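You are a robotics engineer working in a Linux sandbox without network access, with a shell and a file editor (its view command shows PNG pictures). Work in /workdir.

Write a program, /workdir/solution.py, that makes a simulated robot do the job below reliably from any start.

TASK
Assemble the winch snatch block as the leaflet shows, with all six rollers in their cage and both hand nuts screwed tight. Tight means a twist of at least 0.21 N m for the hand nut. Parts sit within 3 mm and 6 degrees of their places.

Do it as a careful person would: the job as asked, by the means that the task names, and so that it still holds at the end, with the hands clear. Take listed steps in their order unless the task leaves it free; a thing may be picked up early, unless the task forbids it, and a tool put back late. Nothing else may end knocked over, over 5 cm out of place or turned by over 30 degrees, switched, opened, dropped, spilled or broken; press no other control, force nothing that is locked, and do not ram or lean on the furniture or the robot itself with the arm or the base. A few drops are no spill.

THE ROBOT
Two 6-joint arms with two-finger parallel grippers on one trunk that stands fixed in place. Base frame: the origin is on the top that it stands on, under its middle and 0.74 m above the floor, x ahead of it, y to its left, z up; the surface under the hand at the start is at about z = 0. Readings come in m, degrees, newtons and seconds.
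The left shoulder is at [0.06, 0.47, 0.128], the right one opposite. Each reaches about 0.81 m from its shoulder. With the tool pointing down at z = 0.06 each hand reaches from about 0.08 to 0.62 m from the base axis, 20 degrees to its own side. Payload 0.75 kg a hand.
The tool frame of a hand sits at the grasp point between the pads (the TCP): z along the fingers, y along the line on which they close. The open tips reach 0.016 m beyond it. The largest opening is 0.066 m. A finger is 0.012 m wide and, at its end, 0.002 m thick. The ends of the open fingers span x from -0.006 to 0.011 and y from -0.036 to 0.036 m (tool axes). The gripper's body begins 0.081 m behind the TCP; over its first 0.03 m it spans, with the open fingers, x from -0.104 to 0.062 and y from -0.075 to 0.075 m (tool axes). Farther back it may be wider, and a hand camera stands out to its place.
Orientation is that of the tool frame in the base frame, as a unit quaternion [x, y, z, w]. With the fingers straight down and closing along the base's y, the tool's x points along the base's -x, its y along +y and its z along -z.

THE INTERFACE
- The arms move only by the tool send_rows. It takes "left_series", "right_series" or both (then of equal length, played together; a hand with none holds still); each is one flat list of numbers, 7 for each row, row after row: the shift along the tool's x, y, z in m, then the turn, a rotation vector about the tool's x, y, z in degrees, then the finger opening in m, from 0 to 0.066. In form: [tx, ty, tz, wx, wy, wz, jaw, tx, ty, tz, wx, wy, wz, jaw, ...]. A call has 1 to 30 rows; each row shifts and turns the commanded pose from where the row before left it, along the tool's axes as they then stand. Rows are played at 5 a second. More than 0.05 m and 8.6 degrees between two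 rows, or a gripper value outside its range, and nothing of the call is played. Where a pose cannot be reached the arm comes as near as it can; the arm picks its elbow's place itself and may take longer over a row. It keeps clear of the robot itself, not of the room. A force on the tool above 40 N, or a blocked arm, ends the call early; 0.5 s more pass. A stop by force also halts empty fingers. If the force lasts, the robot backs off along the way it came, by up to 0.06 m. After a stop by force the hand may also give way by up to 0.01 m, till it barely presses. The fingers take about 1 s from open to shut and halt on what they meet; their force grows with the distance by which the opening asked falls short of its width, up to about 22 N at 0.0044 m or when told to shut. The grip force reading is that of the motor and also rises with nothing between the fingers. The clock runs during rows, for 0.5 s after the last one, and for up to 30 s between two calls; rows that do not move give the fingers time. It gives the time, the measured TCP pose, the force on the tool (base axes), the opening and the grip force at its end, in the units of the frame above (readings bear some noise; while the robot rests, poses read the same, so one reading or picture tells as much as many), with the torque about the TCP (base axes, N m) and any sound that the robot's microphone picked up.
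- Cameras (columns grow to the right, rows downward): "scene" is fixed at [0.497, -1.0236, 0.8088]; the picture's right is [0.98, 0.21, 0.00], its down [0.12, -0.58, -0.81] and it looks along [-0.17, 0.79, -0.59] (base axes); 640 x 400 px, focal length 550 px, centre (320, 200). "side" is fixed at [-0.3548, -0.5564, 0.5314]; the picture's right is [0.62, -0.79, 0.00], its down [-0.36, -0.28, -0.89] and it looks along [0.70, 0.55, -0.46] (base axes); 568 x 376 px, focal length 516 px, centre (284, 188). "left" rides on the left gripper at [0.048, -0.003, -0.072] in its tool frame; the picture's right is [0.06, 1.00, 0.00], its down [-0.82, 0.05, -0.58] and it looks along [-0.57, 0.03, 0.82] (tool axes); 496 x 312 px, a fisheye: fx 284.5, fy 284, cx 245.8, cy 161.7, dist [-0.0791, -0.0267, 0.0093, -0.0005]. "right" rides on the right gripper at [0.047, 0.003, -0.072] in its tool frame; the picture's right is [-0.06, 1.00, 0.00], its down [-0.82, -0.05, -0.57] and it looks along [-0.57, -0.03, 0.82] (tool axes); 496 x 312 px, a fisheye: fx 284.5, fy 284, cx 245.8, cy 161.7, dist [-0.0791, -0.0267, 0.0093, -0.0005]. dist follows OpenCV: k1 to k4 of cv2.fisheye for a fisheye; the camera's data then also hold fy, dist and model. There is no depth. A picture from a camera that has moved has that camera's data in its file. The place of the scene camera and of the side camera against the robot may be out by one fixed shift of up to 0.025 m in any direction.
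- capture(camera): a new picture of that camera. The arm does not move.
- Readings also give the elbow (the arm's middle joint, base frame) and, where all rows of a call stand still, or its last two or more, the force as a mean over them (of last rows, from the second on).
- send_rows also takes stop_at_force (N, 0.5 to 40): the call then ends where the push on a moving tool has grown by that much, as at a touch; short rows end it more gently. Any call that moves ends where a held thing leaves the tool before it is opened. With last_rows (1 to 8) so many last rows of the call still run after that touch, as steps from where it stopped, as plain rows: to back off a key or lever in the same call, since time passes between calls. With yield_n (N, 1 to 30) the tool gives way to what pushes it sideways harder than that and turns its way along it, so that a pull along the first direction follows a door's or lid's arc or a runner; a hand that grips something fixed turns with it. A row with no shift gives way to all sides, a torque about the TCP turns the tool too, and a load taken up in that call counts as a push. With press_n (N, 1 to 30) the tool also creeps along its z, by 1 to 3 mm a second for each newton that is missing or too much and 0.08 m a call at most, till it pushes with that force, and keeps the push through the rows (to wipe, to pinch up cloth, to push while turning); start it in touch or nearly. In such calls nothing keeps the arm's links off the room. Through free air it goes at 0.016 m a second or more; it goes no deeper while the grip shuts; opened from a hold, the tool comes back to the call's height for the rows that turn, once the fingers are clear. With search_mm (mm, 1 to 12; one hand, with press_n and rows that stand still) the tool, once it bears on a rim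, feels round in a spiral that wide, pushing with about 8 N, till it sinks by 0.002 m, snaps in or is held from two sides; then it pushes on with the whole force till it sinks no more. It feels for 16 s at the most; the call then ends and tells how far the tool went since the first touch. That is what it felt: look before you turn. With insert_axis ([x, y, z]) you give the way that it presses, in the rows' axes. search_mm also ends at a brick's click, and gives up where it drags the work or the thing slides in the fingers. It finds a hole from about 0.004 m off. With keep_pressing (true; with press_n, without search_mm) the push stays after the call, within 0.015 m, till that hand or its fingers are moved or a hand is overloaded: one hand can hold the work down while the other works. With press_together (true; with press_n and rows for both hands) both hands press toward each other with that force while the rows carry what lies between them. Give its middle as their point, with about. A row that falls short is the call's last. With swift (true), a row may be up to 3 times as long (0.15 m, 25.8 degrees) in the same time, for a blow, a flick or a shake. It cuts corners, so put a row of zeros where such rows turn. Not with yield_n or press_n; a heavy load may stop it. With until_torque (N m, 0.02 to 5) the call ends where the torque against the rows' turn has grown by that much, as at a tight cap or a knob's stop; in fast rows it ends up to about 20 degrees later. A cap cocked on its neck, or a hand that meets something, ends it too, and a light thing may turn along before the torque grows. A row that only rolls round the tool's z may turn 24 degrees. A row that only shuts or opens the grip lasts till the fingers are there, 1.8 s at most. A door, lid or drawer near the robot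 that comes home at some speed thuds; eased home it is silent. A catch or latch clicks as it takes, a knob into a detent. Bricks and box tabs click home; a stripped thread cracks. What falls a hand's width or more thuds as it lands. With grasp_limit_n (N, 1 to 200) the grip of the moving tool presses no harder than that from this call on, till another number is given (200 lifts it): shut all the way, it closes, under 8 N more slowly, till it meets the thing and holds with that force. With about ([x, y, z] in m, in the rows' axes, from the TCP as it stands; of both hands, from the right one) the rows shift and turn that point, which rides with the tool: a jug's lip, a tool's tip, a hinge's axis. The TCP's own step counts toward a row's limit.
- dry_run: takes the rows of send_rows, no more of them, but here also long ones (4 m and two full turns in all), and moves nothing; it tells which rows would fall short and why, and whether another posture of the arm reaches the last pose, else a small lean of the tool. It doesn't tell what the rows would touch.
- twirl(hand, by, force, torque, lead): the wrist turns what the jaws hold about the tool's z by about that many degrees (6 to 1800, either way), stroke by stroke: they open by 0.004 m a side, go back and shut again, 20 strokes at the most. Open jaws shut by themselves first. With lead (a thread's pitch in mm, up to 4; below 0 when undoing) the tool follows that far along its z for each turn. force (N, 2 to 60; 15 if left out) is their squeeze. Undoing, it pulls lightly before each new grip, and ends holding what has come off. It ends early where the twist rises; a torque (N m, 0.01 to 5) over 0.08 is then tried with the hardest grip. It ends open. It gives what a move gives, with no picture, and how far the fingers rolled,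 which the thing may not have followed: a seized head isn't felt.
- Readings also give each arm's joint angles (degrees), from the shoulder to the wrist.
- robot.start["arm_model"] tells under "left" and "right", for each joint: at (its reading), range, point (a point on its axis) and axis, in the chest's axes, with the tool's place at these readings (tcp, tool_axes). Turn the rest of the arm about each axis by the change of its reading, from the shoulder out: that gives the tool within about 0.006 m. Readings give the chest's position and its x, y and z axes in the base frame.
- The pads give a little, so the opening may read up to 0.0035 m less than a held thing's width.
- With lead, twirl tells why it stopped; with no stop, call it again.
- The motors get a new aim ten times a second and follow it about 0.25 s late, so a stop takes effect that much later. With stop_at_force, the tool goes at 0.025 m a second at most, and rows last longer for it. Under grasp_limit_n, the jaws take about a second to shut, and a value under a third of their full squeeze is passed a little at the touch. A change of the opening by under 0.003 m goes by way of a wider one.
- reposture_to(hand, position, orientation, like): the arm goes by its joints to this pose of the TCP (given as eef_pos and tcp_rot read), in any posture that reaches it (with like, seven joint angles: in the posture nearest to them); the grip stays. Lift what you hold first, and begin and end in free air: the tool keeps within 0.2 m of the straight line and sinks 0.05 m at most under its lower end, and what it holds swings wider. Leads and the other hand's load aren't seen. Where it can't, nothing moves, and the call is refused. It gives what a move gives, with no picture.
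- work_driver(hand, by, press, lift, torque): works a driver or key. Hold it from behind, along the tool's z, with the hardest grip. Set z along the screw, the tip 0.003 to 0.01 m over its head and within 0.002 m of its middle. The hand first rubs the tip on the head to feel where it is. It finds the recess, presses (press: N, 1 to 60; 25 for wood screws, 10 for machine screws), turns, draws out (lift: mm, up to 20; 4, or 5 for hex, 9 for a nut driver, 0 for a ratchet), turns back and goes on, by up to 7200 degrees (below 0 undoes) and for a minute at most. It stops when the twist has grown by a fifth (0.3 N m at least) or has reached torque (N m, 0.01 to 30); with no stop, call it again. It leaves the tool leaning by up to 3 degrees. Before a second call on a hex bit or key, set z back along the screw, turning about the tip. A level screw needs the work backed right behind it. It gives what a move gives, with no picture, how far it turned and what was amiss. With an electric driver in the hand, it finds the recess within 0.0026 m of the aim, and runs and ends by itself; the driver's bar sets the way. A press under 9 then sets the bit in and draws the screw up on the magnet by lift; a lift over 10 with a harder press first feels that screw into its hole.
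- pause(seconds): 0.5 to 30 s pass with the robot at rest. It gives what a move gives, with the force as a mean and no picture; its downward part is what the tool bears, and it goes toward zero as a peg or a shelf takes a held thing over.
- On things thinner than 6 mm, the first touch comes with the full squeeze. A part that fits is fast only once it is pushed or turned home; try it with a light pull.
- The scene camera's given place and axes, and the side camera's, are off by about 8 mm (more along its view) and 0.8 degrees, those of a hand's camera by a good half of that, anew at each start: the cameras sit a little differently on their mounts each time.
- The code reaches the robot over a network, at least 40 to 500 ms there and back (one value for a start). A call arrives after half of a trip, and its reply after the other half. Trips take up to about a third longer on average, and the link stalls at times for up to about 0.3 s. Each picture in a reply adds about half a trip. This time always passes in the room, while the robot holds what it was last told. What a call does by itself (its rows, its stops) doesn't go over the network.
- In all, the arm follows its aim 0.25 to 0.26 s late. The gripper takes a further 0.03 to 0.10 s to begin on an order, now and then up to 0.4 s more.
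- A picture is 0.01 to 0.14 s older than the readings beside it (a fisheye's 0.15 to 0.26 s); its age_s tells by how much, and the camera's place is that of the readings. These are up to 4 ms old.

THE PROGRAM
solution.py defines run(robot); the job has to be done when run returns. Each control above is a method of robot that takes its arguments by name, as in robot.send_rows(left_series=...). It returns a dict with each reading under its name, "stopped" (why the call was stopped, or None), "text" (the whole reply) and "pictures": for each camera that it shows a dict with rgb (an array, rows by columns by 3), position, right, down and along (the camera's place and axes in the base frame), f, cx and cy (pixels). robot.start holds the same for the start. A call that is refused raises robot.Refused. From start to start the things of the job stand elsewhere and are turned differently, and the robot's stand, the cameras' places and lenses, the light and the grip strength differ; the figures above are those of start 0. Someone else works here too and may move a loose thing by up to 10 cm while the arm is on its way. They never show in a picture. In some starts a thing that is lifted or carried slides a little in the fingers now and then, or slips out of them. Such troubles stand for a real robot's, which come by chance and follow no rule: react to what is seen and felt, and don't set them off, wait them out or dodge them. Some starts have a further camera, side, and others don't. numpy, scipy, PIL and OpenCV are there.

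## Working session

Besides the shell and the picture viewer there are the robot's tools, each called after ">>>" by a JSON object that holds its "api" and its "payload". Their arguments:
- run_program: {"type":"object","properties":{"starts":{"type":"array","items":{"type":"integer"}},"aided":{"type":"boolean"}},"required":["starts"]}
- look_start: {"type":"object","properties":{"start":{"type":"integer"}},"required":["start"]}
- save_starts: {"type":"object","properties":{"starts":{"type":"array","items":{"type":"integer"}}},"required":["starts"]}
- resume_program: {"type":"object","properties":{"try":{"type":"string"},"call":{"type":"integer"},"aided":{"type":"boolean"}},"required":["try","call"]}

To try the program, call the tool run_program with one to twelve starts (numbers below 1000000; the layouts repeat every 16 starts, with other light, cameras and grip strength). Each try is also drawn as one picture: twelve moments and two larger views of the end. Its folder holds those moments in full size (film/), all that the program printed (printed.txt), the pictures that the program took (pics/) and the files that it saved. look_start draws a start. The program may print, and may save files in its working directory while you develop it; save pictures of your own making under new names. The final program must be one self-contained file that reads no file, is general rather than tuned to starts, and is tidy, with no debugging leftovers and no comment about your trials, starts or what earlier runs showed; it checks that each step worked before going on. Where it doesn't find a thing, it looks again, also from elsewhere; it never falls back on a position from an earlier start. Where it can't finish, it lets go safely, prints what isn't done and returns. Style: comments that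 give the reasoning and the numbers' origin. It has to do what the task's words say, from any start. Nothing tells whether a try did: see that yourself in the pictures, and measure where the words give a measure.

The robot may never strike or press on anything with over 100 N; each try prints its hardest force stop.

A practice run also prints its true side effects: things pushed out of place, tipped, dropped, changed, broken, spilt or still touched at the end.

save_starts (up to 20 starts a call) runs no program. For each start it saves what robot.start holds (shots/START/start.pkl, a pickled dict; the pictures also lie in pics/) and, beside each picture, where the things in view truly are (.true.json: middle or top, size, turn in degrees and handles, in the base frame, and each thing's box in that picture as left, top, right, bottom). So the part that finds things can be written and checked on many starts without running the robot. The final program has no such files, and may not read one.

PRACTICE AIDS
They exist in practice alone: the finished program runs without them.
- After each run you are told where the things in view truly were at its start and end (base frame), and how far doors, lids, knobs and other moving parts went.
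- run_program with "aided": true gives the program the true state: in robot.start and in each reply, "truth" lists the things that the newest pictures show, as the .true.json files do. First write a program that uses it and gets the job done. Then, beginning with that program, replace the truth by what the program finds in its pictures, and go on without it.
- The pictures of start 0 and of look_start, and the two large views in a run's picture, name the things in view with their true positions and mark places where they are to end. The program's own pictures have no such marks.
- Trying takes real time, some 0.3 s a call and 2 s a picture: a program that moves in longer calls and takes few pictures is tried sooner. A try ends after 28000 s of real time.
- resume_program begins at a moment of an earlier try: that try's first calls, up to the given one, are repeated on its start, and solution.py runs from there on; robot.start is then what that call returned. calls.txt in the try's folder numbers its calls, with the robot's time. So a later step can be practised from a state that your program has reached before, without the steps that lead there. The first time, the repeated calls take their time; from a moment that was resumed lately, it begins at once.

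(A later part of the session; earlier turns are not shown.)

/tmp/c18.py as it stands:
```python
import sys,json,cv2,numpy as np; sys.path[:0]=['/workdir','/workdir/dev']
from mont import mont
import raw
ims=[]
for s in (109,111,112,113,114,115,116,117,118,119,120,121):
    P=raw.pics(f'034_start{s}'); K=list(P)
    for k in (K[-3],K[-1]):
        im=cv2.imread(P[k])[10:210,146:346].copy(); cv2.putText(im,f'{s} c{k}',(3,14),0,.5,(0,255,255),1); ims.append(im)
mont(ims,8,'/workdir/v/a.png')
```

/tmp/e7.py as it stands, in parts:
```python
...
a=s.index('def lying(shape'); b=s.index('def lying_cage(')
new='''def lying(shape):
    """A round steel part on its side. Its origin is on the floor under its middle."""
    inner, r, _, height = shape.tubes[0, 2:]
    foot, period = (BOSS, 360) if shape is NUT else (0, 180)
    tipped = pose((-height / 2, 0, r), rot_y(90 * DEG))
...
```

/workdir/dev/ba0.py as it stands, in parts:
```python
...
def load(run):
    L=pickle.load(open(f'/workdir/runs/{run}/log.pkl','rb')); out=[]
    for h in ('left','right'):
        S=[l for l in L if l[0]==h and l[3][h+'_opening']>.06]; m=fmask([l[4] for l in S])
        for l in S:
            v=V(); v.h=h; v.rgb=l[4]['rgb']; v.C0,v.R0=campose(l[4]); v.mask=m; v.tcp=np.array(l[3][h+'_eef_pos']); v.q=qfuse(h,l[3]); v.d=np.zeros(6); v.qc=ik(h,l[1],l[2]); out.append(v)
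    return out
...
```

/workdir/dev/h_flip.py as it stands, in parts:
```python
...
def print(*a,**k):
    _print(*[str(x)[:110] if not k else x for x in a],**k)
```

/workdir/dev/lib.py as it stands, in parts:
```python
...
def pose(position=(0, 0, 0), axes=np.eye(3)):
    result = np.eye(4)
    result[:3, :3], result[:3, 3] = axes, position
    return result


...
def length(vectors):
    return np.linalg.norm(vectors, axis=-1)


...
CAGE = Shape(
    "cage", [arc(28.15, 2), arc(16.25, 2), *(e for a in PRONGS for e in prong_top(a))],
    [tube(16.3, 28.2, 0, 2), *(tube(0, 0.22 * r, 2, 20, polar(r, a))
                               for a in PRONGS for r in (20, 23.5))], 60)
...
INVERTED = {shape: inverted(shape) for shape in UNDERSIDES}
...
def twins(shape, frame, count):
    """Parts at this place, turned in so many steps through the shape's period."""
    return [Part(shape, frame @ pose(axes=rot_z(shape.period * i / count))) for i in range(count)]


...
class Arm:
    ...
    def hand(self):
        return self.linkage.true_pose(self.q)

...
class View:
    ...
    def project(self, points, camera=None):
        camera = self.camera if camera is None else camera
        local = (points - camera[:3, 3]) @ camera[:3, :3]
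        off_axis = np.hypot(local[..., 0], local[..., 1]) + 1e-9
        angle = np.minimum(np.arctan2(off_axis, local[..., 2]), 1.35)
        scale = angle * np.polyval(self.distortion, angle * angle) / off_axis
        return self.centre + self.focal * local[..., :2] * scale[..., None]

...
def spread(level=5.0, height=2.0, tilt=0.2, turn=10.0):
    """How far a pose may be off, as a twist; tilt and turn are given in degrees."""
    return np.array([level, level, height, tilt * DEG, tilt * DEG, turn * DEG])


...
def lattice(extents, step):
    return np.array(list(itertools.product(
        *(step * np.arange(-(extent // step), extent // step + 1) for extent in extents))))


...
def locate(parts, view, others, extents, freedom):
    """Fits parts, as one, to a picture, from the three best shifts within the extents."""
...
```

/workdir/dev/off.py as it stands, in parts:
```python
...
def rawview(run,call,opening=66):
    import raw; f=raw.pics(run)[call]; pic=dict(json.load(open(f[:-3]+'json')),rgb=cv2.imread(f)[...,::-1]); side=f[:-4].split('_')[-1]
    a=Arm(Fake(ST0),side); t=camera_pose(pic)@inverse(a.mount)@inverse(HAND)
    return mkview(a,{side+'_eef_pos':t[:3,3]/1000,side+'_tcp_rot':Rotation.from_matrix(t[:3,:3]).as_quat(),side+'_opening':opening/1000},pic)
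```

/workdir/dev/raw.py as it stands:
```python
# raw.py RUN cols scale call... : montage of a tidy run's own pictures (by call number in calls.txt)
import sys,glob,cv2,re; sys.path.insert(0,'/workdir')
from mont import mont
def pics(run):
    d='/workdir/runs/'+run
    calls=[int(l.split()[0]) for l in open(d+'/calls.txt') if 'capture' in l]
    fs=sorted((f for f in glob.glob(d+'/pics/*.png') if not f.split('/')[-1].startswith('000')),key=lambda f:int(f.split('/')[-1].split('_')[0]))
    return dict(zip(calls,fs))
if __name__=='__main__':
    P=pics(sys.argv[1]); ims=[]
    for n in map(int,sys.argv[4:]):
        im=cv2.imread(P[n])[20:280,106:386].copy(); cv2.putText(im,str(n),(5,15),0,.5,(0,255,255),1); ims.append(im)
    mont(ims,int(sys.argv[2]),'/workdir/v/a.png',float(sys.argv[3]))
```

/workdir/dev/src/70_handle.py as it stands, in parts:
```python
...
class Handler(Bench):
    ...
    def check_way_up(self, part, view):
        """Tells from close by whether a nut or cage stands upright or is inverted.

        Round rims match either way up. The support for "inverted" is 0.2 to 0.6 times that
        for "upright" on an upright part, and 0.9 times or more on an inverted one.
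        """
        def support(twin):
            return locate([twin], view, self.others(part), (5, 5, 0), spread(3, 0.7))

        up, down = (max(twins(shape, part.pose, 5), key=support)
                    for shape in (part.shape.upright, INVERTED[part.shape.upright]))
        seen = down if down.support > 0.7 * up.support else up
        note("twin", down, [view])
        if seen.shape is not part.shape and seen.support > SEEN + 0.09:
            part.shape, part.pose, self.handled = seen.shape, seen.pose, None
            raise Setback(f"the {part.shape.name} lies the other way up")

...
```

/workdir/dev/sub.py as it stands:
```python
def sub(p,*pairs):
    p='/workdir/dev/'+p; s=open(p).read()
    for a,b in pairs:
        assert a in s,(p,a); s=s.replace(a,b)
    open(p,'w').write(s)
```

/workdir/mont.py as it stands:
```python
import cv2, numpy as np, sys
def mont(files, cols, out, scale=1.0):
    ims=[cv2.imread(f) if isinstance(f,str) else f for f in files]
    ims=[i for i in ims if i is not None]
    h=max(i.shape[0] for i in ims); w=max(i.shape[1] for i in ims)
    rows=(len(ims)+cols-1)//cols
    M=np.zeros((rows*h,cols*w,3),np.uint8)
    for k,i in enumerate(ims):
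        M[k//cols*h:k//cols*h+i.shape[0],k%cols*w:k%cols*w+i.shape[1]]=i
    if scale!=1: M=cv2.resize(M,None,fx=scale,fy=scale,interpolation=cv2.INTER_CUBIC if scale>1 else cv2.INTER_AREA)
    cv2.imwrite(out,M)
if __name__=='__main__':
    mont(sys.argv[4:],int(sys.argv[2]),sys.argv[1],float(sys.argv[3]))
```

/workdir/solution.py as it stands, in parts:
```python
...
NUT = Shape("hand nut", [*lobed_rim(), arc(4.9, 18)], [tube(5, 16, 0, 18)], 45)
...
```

View /workdir/v/b.png

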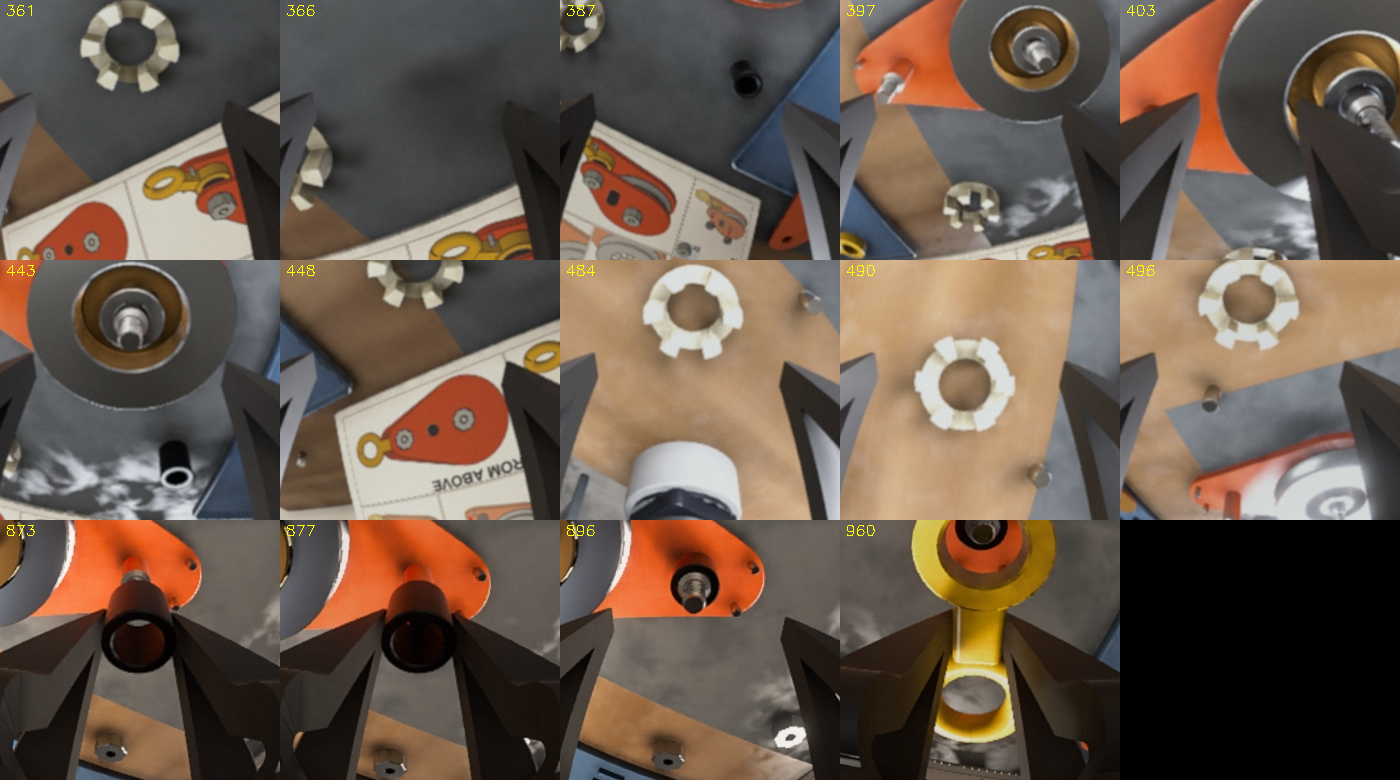

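```bash
cd /workdir && sed -n 1288,1302p runs/034_start115/calls.txt | awk '{printf "%s:%s%s ",$1,$2,substr($4,1,1)}'; cat > /tmp/c21.py <<'E'
from off import *
import raw
for run,c,px in (('034_start114',484,(413-280+106,312-260+20)),('034_start114',490,(965-840+106,385-260+20)),('034_start114',496,(1248-1120+106,303-260+20))):
    if c==484: px=(693-560+106,312-260+20)
    v=rawview(run,c); G=lattice((80,80,0),1)+(*v.hand[:2,3],10); p=G[length(v.project(G)-px).argmin()]
    best=max((t for z in range(-12,14,4) for t in twins(CAGE,pose(G[length(v.project(G+(0,0,z))-px).argmin()]+(0,0,z-10)),5)),key=lambda t:locate([t],v,[],(5,5,0),spread(3,3)))
    print(c,best.position,[round(max(locate([t],v,[],(5,5,0),spread(3,.7)) for t in twins(s,best.pose,5)),2) for s in(CAGE,INVERTED[CAGE])])
P=raw.pics('034_start115'); mont([cv2.imread(P[k]) for k in (1293,1301,1321,1326)],2,'/workdir/v/a.png')
print([np.round(np.array(json.load(open(P[k][:-3]+'json'))['position'])*1000) for k in (1293,1326,1330)])
E
./py /tmp/c21.py
```

```text
1288:1526.8c 1289:1527.3d 1290:1527.4d 1291:1527.6d 1292:1533.8s 1293:1534.1c 1294:1536.0s 1295:1537.0s 1296:1539.4s 1297:1539.5d 1298:1539.6d 1299:1539.8d 1300:1543.8s 1301:1544.2c 1302:1544.4d 484 [123.42 109.64   5.93] [np.float64(0.57), np.float64(0.38)]
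490 [122.27 102.01   7.46] [np.float64(0.58), np.float64(0.33)]
496 [125.86 102.51   6.26] [np.float64(0.66), np.float64(0.38)]
[array([465., 100., 152.]), array([430.,  87., 151.]), array([429.,  86., 115.])]
```

View /workdir/v/a.png

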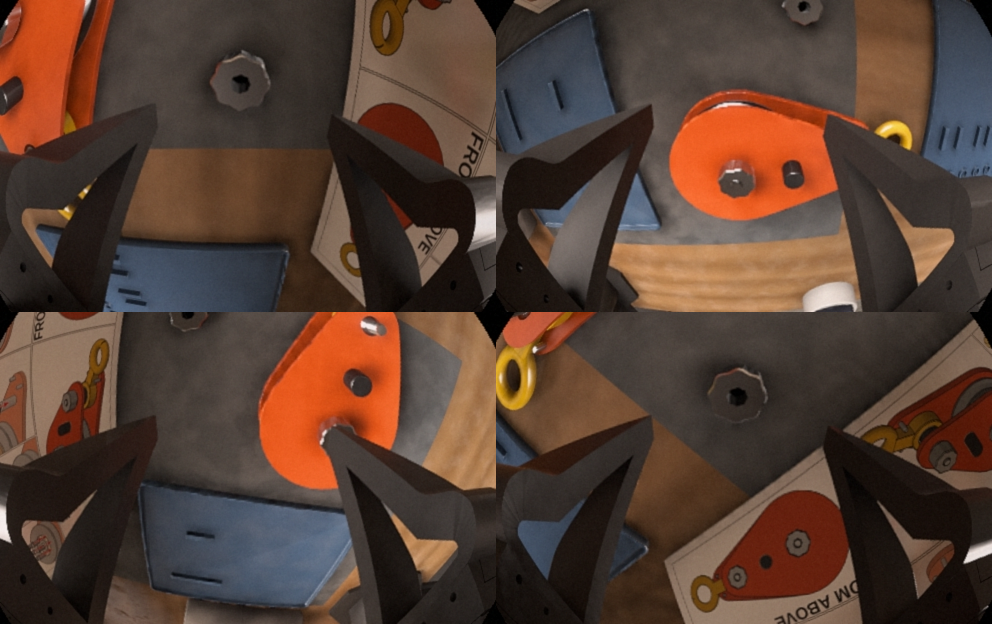

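```bash
cd /workdir && cat > /tmp/e13.py <<'E'
from sub import sub
sub('src/70_handle.py',('''        Round rims match either way up. The support for "inverted" is 0.2 to 0.6 times that
        for "upright" on an upright part, and 0.9 times or more on an inverted one.
''','''        Round rims match either way up, so the ratio of the supports for "inverted" and "upright"
        decides. It is about 0.35 on an upright nut and 1.5 on an inverted one; on a cage it is
        0.45 (0.7 in glare) and 3.
'''),("seen = down if down.support > 0.7 * up.support else up","seen = down if down.support > (0.7 if up.shape is NUT else 1.5) * up.support else up"))
E
./py /tmp/e13.py; dev/build.sh h_base.py h_asm.py; timeout 500 python3 dev/mock.py 016_start0 14 2>&1 | tail -3 | cut -c1-200; python3 dev/final.py; diff solution.py dev/final_033.txt; cp solution.py dev/final_035.txt
```

```text
The snatch block is assembled, and both hand nuts are tight.
2158 lines
1494,1496c1494,1495
<         Round rims match either way up, so the ratio of the supports for "inverted" and "upright"
<         decides. It is about 0.35 on an upright nut and 1.5 on an inverted one; on a cage it is
<         0.45 (0.7 in glare) and 3.
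---
>         Round rims match either way up. The support for "inverted" is 0.2 to 0.6 times that
>         for "upright" on an upright part, and 0.9 times or more on an inverted one.
1503c1502
<         seen = down if down.support > (0.7 if up.shape is NUT else 1.5) * up.support else up
---
>         seen = down if down.support > 0.7 * up.support else up
```

>>> {"api": "run_program", "payload": {"starts": [122,123,124,125,126,127,128,129,130,131,132,133]}}

```text
start 122: the program ran to its end; ended at 1655 s after 1342 calls; force stops 0; side effects: none; picture: runs/035_start122/film.png
truly, at the start (base frame, m): lower cheek middle [0.243, 0.083, 0.031], turned -107.0 degrees; thrust washer middle [0.333, -0.133, 0.014], turned -90.0 degrees; thrust washer middle [0.333, -0.211, 0.014], turned -90.0 degrees; inner race middle [0.123, -0.322, 0.011], turned 113.0 degrees; rope sheave middle [0.301, 0.407, 0.015], turned -92.0 degrees; roller cage middle [0.396, 0.127, 0.01], turned -49.0 degrees; steel roller middle [0.282, -0.078, 0.01], turned -117.0 degrees; steel roller middle [0.424, -0.058, 0.01], turned 135.0 degrees; steel roller middle [0.228, -0.099, 0.01], turned -23.0 degrees; steel roller middle [0.325, -0.346, 0.01], turned 153.0 degrees; steel roller middle [0.318, -0.39, 0.01], turned 78.0 degrees; steel roller middle [0.209, -0.162, 0.01], turned -174.0 degrees; spacer bush middle [0.453, -0.01, 0.015], turned 33.0 degrees; anchor eye middle [0.469, -0.206, 0.012], turned -90.0 degrees; upper cheek middle [0.433, 0.358, 0.024], turned -92.0 degrees; hand nut middle [0.162, -0.225, 0.009], turned -22.0 degrees
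truly, at the end (base frame, m): lower cheek middle [0.243, 0.083, 0.031], turned -107.0 degrees; thrust washer middle [0.254, 0.12, 0.036], turned -137.0 degrees; thrust washer middle [0.255, 0.12, 0.01], turned -47.0 degrees; inner race middle [0.255, 0.12, 0.023], turned 142.0 degrees; rope sheave middle [0.255, 0.119, 0.023], turned -122.0 degrees; spacer bush middle [0.226, 0.029, 0.023], turned 11.0 degrees; anchor eye middle [0.215, -0.004, 0.015], turned -109.0 degrees; upper cheek middle [0.245, 0.091, 0.05], turned -107.0 degrees; hand nut middle [0.226, 0.03, 0.052], turned -11.0 degrees; hand nut middle [0.255, 0.12, 0.052], turned -17.0 degrees; orange t-shirt middle [0.331, 0.574, 0.036], its own corners (two of the hem, then the upper outer ends) [[0.253, 0.62, 0.006], [0.422, 0.627, 0.007], [0.383, 0.587, 0.006], [0.305, 0.568, 0.005]], the middle of its top edge [0.419, 0.539, 0.017], 18% lying open; sheave tray middle [0.371, 0.359, 0.006], turned -92.0 degrees; t-shirt basket middle [0.33, 0.662, 0.03], turned -180.0 degrees; green t-shirt middle [0.319, 0.729, 0.041], its own corners (two of the hem, then the upper outer ends) [[0.422, 0.729, 0.006], [0.289, 0.746, 0.006], [0.295, 0.674, 0.005], [0.355, 0.748, 0.024]], the middle of its top edge [0.394, 0.722, 0.023], 16% lying open; roller tray middle [0.376, -0.207, 0.006], turned -89.0 degrees
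Trying again, as the left arm stopped: stopped in row 1 (left hand): the held thing left the tool; the commanded pose is now the measured one.
The snatch block is assembled, and both hand nuts are tight.

start 123: the program ran to its end; ended at 2141 s after 1434 calls; force stops 0; side effects: none; picture: runs/035_start123/film.png
truly, at the start (base frame, m): lower cheek middle [0.383, 0.1, 0.031], turned 90.0 degrees; thrust washer middle [0.333, -0.133, 0.014], turned -90.0 degrees; thrust washer middle [0.333, -0.211, 0.014], turned -90.0 degrees; inner race middle [0.445, -0.287, 0.015], turned 46.0 degrees; rope sheave middle [0.176, 0.239, 0.011], turned 103.0 degrees; roller cage middle [0.189, 0.063, 0.01], turned -88.0 degrees; steel roller middle [0.226, -0.273, 0.01], turned 52.0 degrees; steel roller middle [0.463, -0.124, 0.014], turned -94.0 degrees; steel roller middle [0.323, -0.038, 0.01], turned -165.0 degrees; steel roller middle [0.438, -0.029, 0.01], turned -43.0 degrees; steel roller middle [0.233, -0.351, 0.01], turned 90.0 degrees; steel roller middle [0.459, -0.182, 0.014], turned 25.0 degrees; spacer bush middle [0.532, -0.261, 0.015], turned -108.0 degrees; anchor eye middle [0.134, -0.038, 0.008], turned -150.0 degrees; upper cheek middle [0.428, 0.364, 0.024], turned -88.0 degrees; hand nut middle [0.342, -0.398, 0.009], turned 52.0 degrees
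truly, at the end (base frame, m): lower cheek middle [0.382, 0.1, 0.031], turned 90.0 degrees; thrust washer middle [0.383, 0.06, 0.036], turned -44.0 degrees; thrust washer middle [0.383, 0.061, 0.01], turned -60.0 degrees; inner race middle [0.382, 0.061, 0.023], turned 31.0 degrees; rope sheave middle [0.383, 0.06, 0.023], turned 119.0 degrees; roller cage middle [0.383, 0.06, 0.022], turned -30.0 degrees; steel roller middle [0.402, 0.071, 0.024], turned -137.0 degrees; steel roller middle [0.383, 0.037, 0.023], turned -61.0 degrees; steel roller middle [0.363, 0.072, 0.023], turned -164.0 degrees; steel roller middle [0.364, 0.048, 0.023], turned -37.0 degrees; steel roller middle [0.382, 0.083, 0.024], turned 81.0 degrees; steel roller middle [0.401, 0.049, 0.023], turned 105.0 degrees; spacer bush middle [0.382, 0.155, 0.023], turned 29.0 degrees; anchor eye middle [0.383, 0.191, 0.018], turned 90.0 degrees; upper cheek middle [0.383, 0.091, 0.05], turned 90.0 degrees; hand nut middle [0.382, 0.061, 0.052], turned 92.0 degrees
The snatch block is assembled, and both hand nuts are tight.

start 124: the program ran to its end; ended at 2274 s after 1735 calls; force stops 0; side effects: none; picture: runs/035_start124/film.png
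truly, at the start (base frame, m): lower cheek middle [0.394, 0.052, 0.031], turned -100.0 degrees; thrust washer middle [0.333, -0.133, 0.014], turned -90.0 degrees; thrust washer middle [0.333, -0.211, 0.014], turned -90.0 degrees; inner race middle [0.458, -0.191, 0.015], turned -101.0 degrees; rope sheave middle [0.303, 0.397, 0.015], turned -90.0 degrees; roller cage middle [0.197, 0.154, 0.01], turned -126.0 degrees; steel roller middle [0.503, 0.129, 0.01], turned 70.0 degrees; steel roller middle [0.27, -0.095, 0.014], turned 170.0 degrees; steel roller middle [0.502, -0.03, 0.01], turned 131.0 degrees; steel roller middle [0.175, -0.292, 0.01], turned 84.0 degrees; steel roller middle [0.48, -0.361, 0.01], turned -75.0 degrees; steel roller middle [0.462, -0.312, 0.014], turned 28.0 degrees; spacer bush middle [0.196, -0.15, 0.015], turned 115.0 degrees; anchor eye middle [0.568, -0.258, 0.008], turned -84.0 degrees; upper cheek middle [0.437, 0.354, 0.024], turned -90.0 degrees; hand nut middle [0.399, -0.238, 0.013], turned -139.0 degrees
truly, at the end (base frame, m): lower cheek middle [0.375, 0.087, 0.031], turned -110.0 degrees; thrust washer middle [0.388, 0.123, 0.036], turned -81.0 degrees; thrust washer middle [0.389, 0.123, 0.01], turned -49.0 degrees; rope sheave middle [0.387, 0.123, 0.023], turned -125.0 degrees; roller cage middle [0.388, 0.123, 0.022], turned -109.0 degrees; steel roller middle [0.395, 0.145, 0.023], turned 149.0 degrees; steel roller middle [0.367, 0.119, 0.023], turned -120.0 degrees; steel roller middle [0.41, 0.127, 0.023], turned 148.0 degrees; steel roller middle [0.38, 0.102, 0.024], turned 93.0 degrees; steel roller middle [0.373, 0.14, 0.023], turned 95.0 degrees; spacer bush middle [0.356, 0.035, 0.023], turned 100.0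 degrees; anchor eye middle [0.344, 0.001, 0.015], turned -110.0 degrees; upper cheek middle [0.378, 0.096, 0.05], turned -110.0 degrees; hand nut middle [0.388, 0.123, 0.052], turned -64.0 degrees; hand nut middle [0.356, 0.034, 0.052], turned -58.0 degrees; orange t-shirt middle [0.331, 0.574, 0.036], its own corners (two of the hem, then the upper outer ends) [[0.253, 0.62, 0.006], [0.422, 0.627, 0.007], [0.383, 0.587, 0.006], [0.305, 0.568, 0.005]], the middle of its top edge [0.419, 0.539, 0.017], 18% lying open
Trying again, as the roller is not where it was.
Trying again, as the left arm stopped: stopped in row 9 (left hand): the held thing left the tool; the commanded pose is now the measured one.
Trying again, as the right arm stopped: stopped in row 1 (right hand): the held thing left the tool; the commanded pose is now the measured one.
The snatch block is assembled, and both hand nuts are tight.

start 125: the program ran to its end; ended at 1828 s after 1371 calls; force stops 0; side effects: none; picture: runs/035_start125/film.png
truly, at the start (base frame, m): lower cheek middle [0.357, 0.1, 0.031], turned 3.0 degrees; thrust washer middle [0.333, -0.133, 0.014], turned -90.0 degrees; thrust washer middle [0.333, -0.211, 0.014], turned -90.0 degrees; inner race middle [0.18, -0.318, 0.011], turned 56.0 degrees; rope sheave middle [0.182, 0.173, 0.011], turned 6.0 degrees; roller cage middle [0.299, 0.434, 0.014], turned -51.0 degrees; steel roller middle [0.338, -0.054, 0.01], turned -80.0 degrees; steel roller middle [0.223, -0.148, 0.01], turned -55.0 degrees; steel roller middle [0.194, 0.062, 0.01], turned -57.0 degrees; steel roller middle [0.423, 0.009, 0.01], turned -140.0 degrees; steel roller middle [0.191, -0.116, 0.01], turned -45.0 degrees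; steel roller middle [0.257, -0.073, 0.01], turned -142.0 degrees; spacer bush middle [0.528, -0.186, 0.015], turned 16.0 degrees; anchor eye middle [0.469, -0.206, 0.012], turned -90.0 degrees; upper cheek middle [0.413, 0.277, 0.024], turned 10.0 degrees; hand nut middle [0.304, -0.348, 0.009], turned -65.0 degrees
truly, at the end (base frame, m): lower cheek middle [0.357, 0.1, 0.031], turned 2.0 degrees; thrust washer middle [0.318, 0.098, 0.01], turned -118.0 degrees; thrust washer middle [0.318, 0.098, 0.036], turned -57.0 degrees; inner race middle [0.318, 0.098, 0.023], turned 105.0 degrees; rope sheave middle [0.317, 0.098, 0.023], turned 22.0 degrees; roller cage middle [0.318, 0.098, 0.022], turned -118.0 degrees; steel roller middle [0.34, 0.099, 0.024], turned -14.0 degrees; steel roller middle [0.308, 0.077, 0.023], turned 4.0 degrees; steel roller middle [0.33, 0.08, 0.024], turned -34.0 degrees; steel roller middle [0.328, 0.117, 0.024], turned 159.0 degrees; steel roller middle [0.307, 0.118, 0.023], turned -29.0 degrees; steel roller middle [0.295, 0.096, 0.023], turned 140.0 degrees; spacer bush middle [0.413, 0.101, 0.023], turned 21.0 degrees; anchor eye middle [0.449, 0.103, 0.015], turned 2.0 degrees; upper cheek middle [0.348, 0.099, 0.05], turned 2.0 degrees; hand nut middle [0.413, 0.102, 0.052], turned -80.0 degrees
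The snatch block is assembled, and both hand nuts are tight.

start 126: the program ran to its end; ended at 2214 s after 1631 calls; force stops 0; side effects: none; picture: runs/035_start126/film.png
truly, at the start (base frame, m): lower cheek middle [0.318, 0.13, 0.031], turned 176.0 degrees; thrust washer middle [0.333, -0.133, 0.014], turned -90.0 degrees; thrust washer middle [0.333, -0.211, 0.014], turned -90.0 degrees; inner race middle [0.315, -0.067, 0.011], turned 173.0 degrees; rope sheave middle [0.302, 0.415, 0.015], turned -91.0 degrees; roller cage middle [0.266, 0.312, 0.014], turned -11.0 degrees; steel roller middle [0.315, -0.404, 0.01], turned -71.0 degrees; steel roller middle [0.098, -0.144, 0.01], turned 161.0 degrees; steel roller middle [0.188, -0.097, 0.01], turned -8.0 degrees; steel roller middle [0.217, -0.006, 0.01], turned -15.0 degrees; steel roller middle [0.465, -0.063, 0.006], turned -176.0 degrees; steel roller middle [0.444, -0.158, 0.014], turned -81.0 degrees; spacer bush middle [0.403, -0.199, 0.019], turned -87.0 degrees; anchor eye middle [0.463, -0.258, 0.012], turned 93.0 degrees; upper cheek middle [0.436, 0.371, 0.024], turned -91.0 degrees; hand nut middle [0.421, -0.419, 0.009], turned -164.0 degrees
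truly, at the end (base frame, m): lower cheek middle [0.318, 0.131, 0.031], turned 176.0 degrees; thrust washer middle [0.356, 0.129, 0.01], turned -34.0 degrees; thrust washer middle [0.356, 0.128, 0.036], turned 20.0 degrees; inner race middle [0.357, 0.128, 0.023], turned -147.0 degrees; rope sheave middle [0.357, 0.128, 0.023], turned -126.0 degrees; roller cage middle [0.357, 0.128, 0.022], turned -64.0 degrees; steel roller middle [0.344, 0.11, 0.024], turned -29.0 degrees; steel roller middle [0.379, 0.127, 0.023], turned 58.0 degrees; steel roller middle [0.334, 0.13, 0.024], turned 40.0 degrees; steel roller middle [0.348, 0.149, 0.024], turned 128.0 degrees; steel roller middle [0.37, 0.147, 0.023], turned -80.0 degrees; spacer bush middle [0.262, 0.135, 0.023], turned -32.0 degrees; anchor eye middle [0.227, 0.137, 0.015], turned 177.0 degrees; upper cheek middle [0.328, 0.131, 0.05], turned 177.0 degrees; hand nut middle [0.357, 0.128, 0.052], turned -89.0 degrees; hand nut middle [0.262, 0.134, 0.052], turned -43.0 degrees
Trying again, as the inner race is not where it was.
Trying again, as the left arm stopped: stopped in row 9 (left hand): the held thing left the tool; the commanded pose is now the measured one.
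Trying again, as the left arm stopped: stopped in row 8 (left hand): the held thing left the tool; the commanded pose is now the measured one.
Trying again, as the left arm stopped: stopped in row 10 (left hand): the held thing left the tool; the commanded pose is now the measured one.
The snatch block is assembled, and both hand nuts are tight.

start 127: the program ran to its end; ended at 1744 s after 1500 calls; force stops 0; side effects: none; picture: runs/035_start127/film.png
truly, at the start (base frame, m): lower cheek middle [0.32, 0.109, 0.031], turned -89.0 degrees; thrust washer middle [0.333, -0.133, 0.014], turned -90.0 degrees; thrust washer middle [0.333, -0.211, 0.014], turned -90.0 degrees; inner race middle [0.324, -0.376, 0.011], turned 37.0 degrees; rope sheave middle [0.297, 0.339, 0.015], turned -14.0 degrees; roller cage middle [0.194, 0.182, 0.01], turned -178.0 degrees; steel roller middle [0.592, -0.199, 0.01], turned -138.0 degrees; steel roller middle [0.204, -0.184, 0.01], turned -9.0 degrees; steel roller middle [0.5, -0.365, 0.01], turned -163.0 degrees; steel roller middle [0.309, -0.261, 0.014], turned 89.0 degrees; steel roller middle [0.223, 0.01, 0.01], turned -165.0 degrees; steel roller middle [0.142, -0.246, 0.01], turned 0.0 degrees; spacer bush middle [0.278, -0.055, 0.015], turned -83.0 degrees; anchor eye middle [0.434, -0.159, 0.012], turned -116.0 degrees; upper cheek middle [0.487, 0.374, 0.024], turned 0.0 degrees; hand nut middle [0.266, -0.387, 0.009], turned -100.0 degrees
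truly, at the end (base frame, m): lower cheek middle [0.32, 0.108, 0.031], turned -89.0 degrees; thrust washer middle [0.319, 0.147, 0.036], turned -30.0 degrees; thrust washer middle [0.32, 0.147, 0.01], turned 47.0 degrees; inner race middle [0.319, 0.147, 0.023], turned 175.0 degrees; rope sheave middle [0.32, 0.146, 0.023], turned -45.0 degrees; roller cage middle [0.32, 0.147, 0.022], turned -150.0 degrees; steel roller middle [0.339, 0.159, 0.023], turned -46.0 degrees; steel roller middle [0.32, 0.169, 0.023], turned -116.0 degrees; steel roller middle [0.301, 0.159, 0.023], turned 146.0 degrees; steel roller middle [0.3, 0.136, 0.023], turned 144.0 degrees; spacer bush middle [0.32, 0.052, 0.023], turned -87.0 degrees; anchor eye middle [0.321, 0.016, 0.015], turned -89.0 degrees; upper cheek middle [0.32, 0.117, 0.05], turned -89.0 degrees; hand nut middle [0.319, 0.147, 0.052], turned -43.0 degrees; hand nut middle [0.321, 0.052, 0.052], turned -126.0 degrees; orange t-shirt middle [0.331, 0.574, 0.036], its own corners (two of the hem, then the upper outer ends) [[0.253, 0.62, 0.006], [0.422, 0.627, 0.007], [0.383, 0.587, 0.006], [0.305, 0.568, 0.005]], the middle of its top edge [0.42, 0.539, 0.017], 18% lying open
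Trying again, as the right arm stopped: stopped in row 13 (right hand): the held thing left the tool; the commanded pose is now the measured one.
Trying again, as the inner race is not where it was.
The snatch block is assembled, and both hand nuts are tight.

start 128: the program ran to its end; ended at 1898 s after 1376 calls; force stops 0; side effects: none; picture: runs/035_start128/film.png
truly, at the start (base frame, m): lower cheek middle [0.198, 0.082, 0.031], turned -149.0 degrees; thrust washer middle [0.333, -0.133, 0.014], turned -90.0 degrees; thrust washer middle [0.333, -0.211, 0.014], turned -90.0 degrees; inner race middle [0.492, -0.219, 0.015], turned 173.0 degrees; rope sheave middle [0.303, 0.397, 0.015], turned -90.0 degrees; roller cage middle [0.421, 0.13, 0.01], turned 149.0 degrees; steel roller middle [0.456, -0.124, 0.014], turned -21.0 degrees; steel roller middle [0.321, -0.062, 0.01], turned -143.0 degrees; steel roller middle [0.322, -0.307, 0.014], turned 67.0 degrees; steel roller middle [0.196, -0.268, 0.01], turned -83.0 degrees; steel roller middle [0.222, -0.065, 0.01], turned -144.0 degrees; steel roller middle [0.299, -0.36, 0.01], turned -139.0 degrees; spacer bush middle [0.134, -0.269, 0.015], turned -171.0 degrees; anchor eye middle [0.12, -0.16, 0.008], turned -143.0 degrees; upper cheek middle [0.437, 0.354, 0.024], turned -90.0 degrees; hand nut middle [0.57, -0.202, 0.009], turned 167.0 degrees
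truly, at the end (base frame, m): lower cheek middle [0.198, 0.082, 0.031], turned -149.0 degrees; thrust washer middle [0.232, 0.102, 0.036], turned -121.0 degrees; thrust washer middle [0.232, 0.102, 0.01], turned -150.0 degrees; inner race middle [0.232, 0.102, 0.023], turned -112.0 degrees; rope sheave middle [0.233, 0.101, 0.023], turned -136.0 degrees; roller cage middle [0.232, 0.101, 0.022], turned 90.0 degrees; steel roller middle [0.234, 0.124, 0.023], turned -8.0 degrees; steel roller middle [0.251, 0.09, 0.023], turned -29.0 degrees; steel roller middle [0.232, 0.079, 0.023], turned -94.0 degrees; spacer bush middle [0.15, 0.054, 0.023], turned -166.0 degrees; anchor eye middle [0.119, 0.035, 0.015], turned -149.0 degrees; upper cheek middle [0.206, 0.086, 0.05], turned -150.0 degrees; hand nut middle [0.15, 0.054, 0.052], turned 42.0 degrees; hand nut middle [0.232, 0.102, 0.052], turned 124.0 degrees; orange t-shirt middle [0.331, 0.574, 0.036], its own corners (two of the hem, then the upper outer ends) [[0.253, 0.62, 0.006], [0.422, 0.627, 0.007], [0.383, 0.587, 0.006], [0.305, 0.568, 0.005]], the middle of its top edge [0.42, 0.539, 0.017], 18% lying open; sheave tray middle [0.375, 0.352, 0.006], turned -90.0 degrees
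Trying again, as the left arm stopped: stopped in row 12 (left hand): the held thing left the tool; the commanded pose is now the measured one.
Trying again, as the left arm stopped: stopped in row 6 (left hand): the held thing left the tool; the commanded pose is now the measured one.
The snatch block is assembled, and both hand nuts are tight.

start 129: the program ran to its end; ended at 1693 s after 1383 calls; force stops 0; side effects: none; picture: runs/035_start129/film.png
truly, at the start (base frame, m): lower cheek middle [0.242, 0.11, 0.031], turned 14.0 degrees; thrust washer middle [0.333, -0.133, 0.014], turned -90.0 degrees; thrust washer middle [0.333, -0.211, 0.014], turned -90.0 degrees; inner race middle [0.625, -0.188, 0.011], turned 90.0 degrees; rope sheave middle [0.3, 0.401, 0.015], turned -91.0 degrees; roller cage middle [0.445, 0.144, 0.01], turned -150.0 degrees; steel roller middle [0.493, -0.127, 0.014], turned -105.0 degrees; steel roller middle [0.404, -0.247, 0.014], turned 69.0 degrees; steel roller middle [0.179, -0.279, 0.01], turned 33.0 degrees; steel roller middle [0.456, -0.004, 0.01], turned -126.0 degrees; steel roller middle [0.303, -0.057, 0.01], turned -43.0 degrees; steel roller middle [0.187, -0.369, 0.01], turned 76.0 degrees; spacer bush middle [0.628, -0.258, 0.015], turned 166.0 degrees; anchor eye middle [0.469, -0.206, 0.012], turned -90.0 degrees; upper cheek middle [0.434, 0.357, 0.024], turned -91.0 degrees; hand nut middle [0.442, 0.048, 0.009], turned 16.0 degrees
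truly, at the end (base frame, m): lower cheek middle [0.242, 0.11, 0.031], turned 14.0 degrees; thrust washer middle [0.204, 0.1, 0.036], turned -106.0 degrees; thrust washer middle [0.203, 0.101, 0.01], turned -62.0 degrees; inner race middle [0.204, 0.1, 0.023], turned -91.0 degrees; rope sheave middle [0.204, 0.101, 0.023], turned -137.0 degrees; roller cage middle [0.204, 0.101, 0.022], turned -166.0 degrees; steel roller middle [0.22, 0.084, 0.023], turned -49.0 degrees; steel roller middle [0.182, 0.095, 0.023], turned 87.0 degrees; steel roller middle [0.226, 0.107, 0.024], turned 152.0 degrees; steel roller middle [0.189, 0.116, 0.023], turned -141.0 degrees; steel roller middle [0.21, 0.122, 0.023], turned 1.0 degrees; spacer bush middle [0.295, 0.123, 0.023], turned -88.0 degrees; anchor eye middle [0.33, 0.133, 0.015], turned 16.0 degrees; upper cheek middle [0.233, 0.107, 0.05], turned 14.0 degrees; hand nut middle [0.296, 0.124, 0.052], turned -22.0 degrees; hand nut middle [0.204, 0.101, 0.052], turned 59.0 degrees
The snatch block is assembled, and both hand nuts are tight.

start 130: the program ran to its end; ended at 1823 s after 1454 calls; force stops 0; side effects: none; picture: runs/035_start130/film.png
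truly, at the start (base frame, m): lower cheek middle [0.301, 0.083, 0.031], turned -100.0 degrees; thrust washer middle [0.333, -0.133, 0.014], turned -90.0 degrees; thrust washer middle [0.333, -0.211, 0.014], turned -90.0 degrees; inner race middle [0.43, -0.034, 0.011], turned 90.0 degrees; rope sheave middle [0.291, 0.385, 0.015], turned -89.0 degrees; roller cage middle [0.451, 0.102, 0.01], turned 83.0 degrees; steel roller middle [0.574, -0.237, 0.01], turned -124.0 degrees; steel roller middle [0.485, -0.301, 0.014], turned -4.0 degrees; steel roller middle [0.197, -0.131, 0.01], turned 97.0 degrees; steel roller middle [0.181, 0.055, 0.01], turned 176.0 degrees; steel roller middle [0.228, -0.157, 0.01], turned -6.0 degrees; steel roller middle [0.326, -0.379, 0.01], turned 169.0 degrees; spacer bush middle [0.418, 0.177, 0.015], turned 161.0 degrees; anchor eye middle [0.469, -0.206, 0.012], turned -90.0 degrees; upper cheek middle [0.504, 0.371, 0.024], turned -1.0 degrees; hand nut middle [0.176, -0.276, 0.009], turned -124.0 degrees
truly, at the end (base frame, m): lower cheek middle [0.3, 0.083, 0.031], turned -100.0 degrees; thrust washer middle [0.307, 0.121, 0.01], turned -25.0 degrees; thrust washer middle [0.307, 0.122, 0.036], turned -42.0 degrees; inner race middle [0.307, 0.122, 0.023], turned 155.0 degrees; rope sheave middle [0.307, 0.122, 0.023], turned -115.0 degrees; roller cage middle [0.307, 0.122, 0.022], turned 80.0 degrees; steel roller middle [0.328, 0.13, 0.023], turned 32.0 degrees; steel roller middle [0.303, 0.101, 0.024], turned -25.0 degrees; steel roller middle [0.31, 0.144, 0.023], turned 86.0 degrees; steel roller middle [0.29, 0.136, 0.023], turned -143.0 degrees; steel roller middle [0.286, 0.114, 0.023], turned 174.0 degrees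; steel roller middle [0.323, 0.108, 0.023], turned -110.0 degrees; spacer bush middle [0.29, 0.028, 0.023], turned 79.0 degrees; anchor eye middle [0.283, -0.007, 0.015], turned -101.0 degrees; upper cheek middle [0.302, 0.092, 0.05], turned -100.0 degrees; hand nut middle [0.29, 0.028, 0.052], turned -93.0 degrees
Trying again, as the washer is not where it was.
Trying again, as the bush has slipped.
The snatch block is assembled, and both hand nuts are tight.

start 131: the program ran to its end; ended at 1973 s after 1410 calls; force stops 0; side effects: none; picture: runs/035_start131/film.png
truly, at the start (base frame, m): lower cheek middle [0.335, 0.09, 0.031], turned -91.0 degrees; thrust washer middle [0.333, -0.133, 0.014], turned -90.0 degrees; thrust washer middle [0.333, -0.211, 0.014], turned -90.0 degrees; inner race middle [0.478, -0.019, 0.011], turned -174.0 degrees; rope sheave middle [0.297, 0.342, 0.015], turned -89.0 degrees; roller cage middle [0.213, 0.105, 0.01], turned -101.0 degrees; steel roller middle [0.445, 0.106, 0.01], turned 69.0 degrees; steel roller middle [0.462, -0.311, 0.014], turned -33.0 degrees; steel roller middle [0.224, -0.013, 0.01], turned 63.0 degrees; steel roller middle [0.33, -0.286, 0.014], turned 121.0 degrees; steel roller middle [0.324, -0.315, 0.014], turned -41.0 degrees; steel roller middle [0.192, -0.092, 0.01], turned -38.0 degrees; spacer bush middle [0.467, -0.1, 0.019], turned -101.0 degrees; anchor eye middle [0.457, -0.191, 0.012], turned -136.0 degrees; upper cheek middle [0.429, 0.366, 0.024], turned -89.0 degrees; hand nut middle [0.471, 0.061, 0.009], turned 110.0 degrees
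truly, at the end (base frame, m): lower cheek middle [0.335, 0.09, 0.031], turned -91.0 degrees; thrust washer middle [0.336, 0.128, 0.01], turned -105.0 degrees; thrust washer middle [0.336, 0.129, 0.036], turned -32.0 degrees; inner race middle [0.335, 0.129, 0.023], turned -151.0 degrees; rope sheave middle [0.336, 0.129, 0.023], turned -106.0 degrees; roller cage middle [0.336, 0.129, 0.022], turned -91.0 degrees; steel roller middle [0.316, 0.117, 0.023], turned -20.0 degrees; steel roller middle [0.337, 0.151, 0.023], turned 21.0 degrees; steel roller middle [0.355, 0.118, 0.023], turned 88.0 degrees; steel roller middle [0.355, 0.14, 0.023], turned -136.0 degrees; steel roller middle [0.317, 0.141, 0.023], turned 48.0 degrees; steel roller middle [0.335, 0.107, 0.024], turned 58.0 degrees; spacer bush middle [0.334, 0.034, 0.023], turned -31.0 degrees; anchor eye middle [0.333, -0.001, 0.015], turned -92.0 degrees; upper cheek middle [0.335, 0.099, 0.05], turned -92.0 degrees; hand nut middle [0.334, 0.034, 0.052], turned 141.0 degrees
The snatch block is assembled, and both hand nuts are tight.

start 132: the program ran to its end; ended at 1864 s after 1443 calls; force stops 0; side effects: none; picture: runs/035_start132/film.png
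truly, at the start (base frame, m): lower cheek middle [0.32, 0.095, 0.031], turned -90.0 degrees; thrust washer middle [0.333, -0.133, 0.014], turned -90.0 degrees; thrust washer middle [0.333, -0.211, 0.014], turned -90.0 degrees; inner race middle [0.426, -0.371, 0.011], turned 40.0 degrees; rope sheave middle [0.296, 0.358, 0.015], turned 7.0 degrees; roller cage middle [0.179, 0.214, 0.01], turned -107.0 degrees; steel roller middle [0.487, -0.049, 0.01], turned -133.0 degrees; steel roller middle [0.489, -0.292, 0.014], turned 54.0 degrees; steel roller middle [0.35, -0.339, 0.01], turned 103.0 degrees; steel roller middle [0.174, -0.244, 0.01], turned 168.0 degrees; steel roller middle [0.227, 0.07, 0.01], turned -167.0 degrees; steel roller middle [0.133, -0.22, 0.01], turned 92.0 degrees; spacer bush middle [0.414, 0.106, 0.015], turned 75.0 degrees; anchor eye middle [0.324, -0.05, 0.008], turned -179.0 degrees; upper cheek middle [0.485, 0.395, 0.024], turned -20.0 degrees; hand nut middle [0.491, 0.023, 0.009], turned 81.0 degrees
truly, at the end (base frame, m): lower cheek middle [0.32, 0.095, 0.031], turned -90.0 degrees; thrust washer middle [0.32, 0.134, 0.01], turned -105.0 degrees; thrust washer middle [0.32, 0.134, 0.036], turned -61.0 degrees; inner race middle [0.319, 0.135, 0.023], turned 101.0 degrees; rope sheave middle [0.319, 0.135, 0.023], turned -21.0 degrees; roller cage middle [0.319, 0.134, 0.022], turned -91.0 degrees; spacer bush middle [0.319, 0.039, 0.023], turned 63.0 degrees; anchor eye middle [0.318, 0.003, 0.015], turned -91.0 degrees; upper cheek middle [0.32, 0.104, 0.05], turned -90.0 degrees; hand nut middle [0.32, 0.134, 0.052], turned 46.0 degrees; hand nut middle [0.319, 0.039, 0.052], turned -82.0 degrees; orange t-shirt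 middle [0.331, 0.574, 0.036], its own corners (two of the hem, then the upper outer ends) [[0.253, 0.62, 0.006], [0.422, 0.627, 0.007], [0.383, 0.587, 0.006], [0.305, 0.568, 0.005]], the middle of its top edge [0.42, 0.539, 0.017], 18% lying open; sheave tray middle [0.375, 0.352, 0.006], turned -90.0 degrees; t-shirt basket middle [0.33, 0.662, 0.03], turned 180.0 degrees; green t-shirt middle [0.32, 0.729, 0.041], its own corners (two of the hem, then the upper outer ends) [[0.422, 0.729, 0.006], [0.29, 0.746, 0.006], [0.295, 0.673, 0.005], [0.356, 0.748, 0.024]], the middle of its top edge [0.395, 0.722, 0.023], 16% lying open; roller tray middle [0.375, -0.205, 0.006], turned -90.0 degrees
The snatch block is assembled, and both hand nuts are tight.

start 133: the program ran to its end; ended at 2046 s after 1730 calls; force stops 0; side effects: none; picture: runs/035_start133/film.png
truly, at the start (base frame, m): lower cheek middle [0.252, 0.107, 0.031], turned -165.0 degrees; thrust washer middle [0.333, -0.133, 0.014], turned -90.0 degrees; thrust washer middle [0.333, -0.211, 0.014], turned -90.0 degrees; inner race middle [0.403, -0.382, 0.011], turned -133.0 degrees; rope sheave middle [0.298, 0.394, 0.015], turned -91.0 degrees; roller cage middle [0.451, 0.033, 0.01], turned 173.0 degrees; steel roller middle [0.46, -0.044, 0.01], turned 143.0 degrees; steel roller middle [0.109, -0.356, 0.01], turned -140.0 degrees; steel roller middle [0.314, -0.359, 0.01], turned -49.0 degrees; steel roller middle [0.198, -0.036, 0.01], turned 145.0 degrees; steel roller middle [0.456, -0.288, 0.014], turned 134.0 degrees; steel roller middle [0.392, -0.119, 0.014], turned 136.0 degrees; spacer bush middle [0.585, -0.204, 0.015], turned -29.0 degrees; anchor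 eye middle [0.471, -0.164, 0.012], turned -98.0 degrees; upper cheek middle [0.432, 0.349, 0.024], turned -91.0 degrees; hand nut middle [0.217, -0.212, 0.009], turned -66.0 degrees
truly, at the end (base frame, m): lower cheek middle [0.251, 0.108, 0.031], turned -165.0 degrees; thrust washer middle [0.289, 0.117, 0.036], turned -120.0 degrees; thrust washer middle [0.288, 0.117, 0.01], turned 15.0 degrees; inner race middle [0.289, 0.117, 0.023], turned -58.0 degrees; rope sheave middle [0.289, 0.116, 0.023], turned -120.0 degrees; roller cage middle [0.289, 0.117, 0.022], turned -105.0 degrees; steel roller middle [0.273, 0.132, 0.023], turned 145.0 degrees; steel roller middle [0.283, 0.095, 0.023], turned -5.0 degrees; steel roller middle [0.31, 0.122, 0.023], turned -137.0 degrees; steel roller middle [0.267, 0.111, 0.024], turned 15.0 degrees; steel roller middle [0.305, 0.101, 0.023], turned 18.0 degrees; spacer bush middle [0.196, 0.093, 0.023], turned 146.0 degrees; anchor eye middle [0.162, 0.084, 0.015], turned -165.0 degrees; upper cheek middle [0.259, 0.11, 0.05], turned -165.0 degrees; hand nut middle [0.289, 0.118, 0.052], turned 13.0 degrees; hand nut middle [0.197, 0.093, 0.052], turned 66.0 degrees
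Trying again, as the roller is not where it was.
Trying again, as the roller has slipped.
Trying again, as the left arm stopped: stopped in row 8 (left hand): the held thing left the tool; the commanded pose is now the measured one.
Trying again, as the left arm stopped: stopped in row 10 (left hand): the held thing left the tool; the commanded pose is now the measured one.
The snatch block is assembled, and both hand nuts are tight.
```

```bash
cd /workdir; python3 dev/ver.py 035 122:255,120 124:388,123 126:357,128 127:320,147 128:232,102 129:204,101 132:320,134 133:289,117; cp v/a.png v/b.png; sed -i 's/(109,111,112,113,114,115,116,117,118,119,120,121)/(123,125,130,131)/; s/034_/035_/' /tmp/c18.py; python3 /tmp/c18.py; python3 -c "
import cv2,numpy as np
cv2.imwrite('v/a.png',np.vstack([cv2.imread('v/b.png'),cv2.imread('v/a.png')]))"; cmp solution.py dev/final_035.txt && echo "solution.py is the tested tidy build"; cat runs/035_start*/printed.txt | sed 's/.*held thing left.*/drop/' | sort | uniq -c
```

```text
solution.py is the tested tidy build
     12 The snatch block is assembled, and both hand nuts are tight.
      1 Trying again, as the bush has slipped.
      2 Trying again, as the inner race is not where it was.
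      1 Trying again, as the roller has slipped.
      2 Trying again, as the roller is not where it was.
      1 Trying again, as the washer is not where it was.
     11 drop
```

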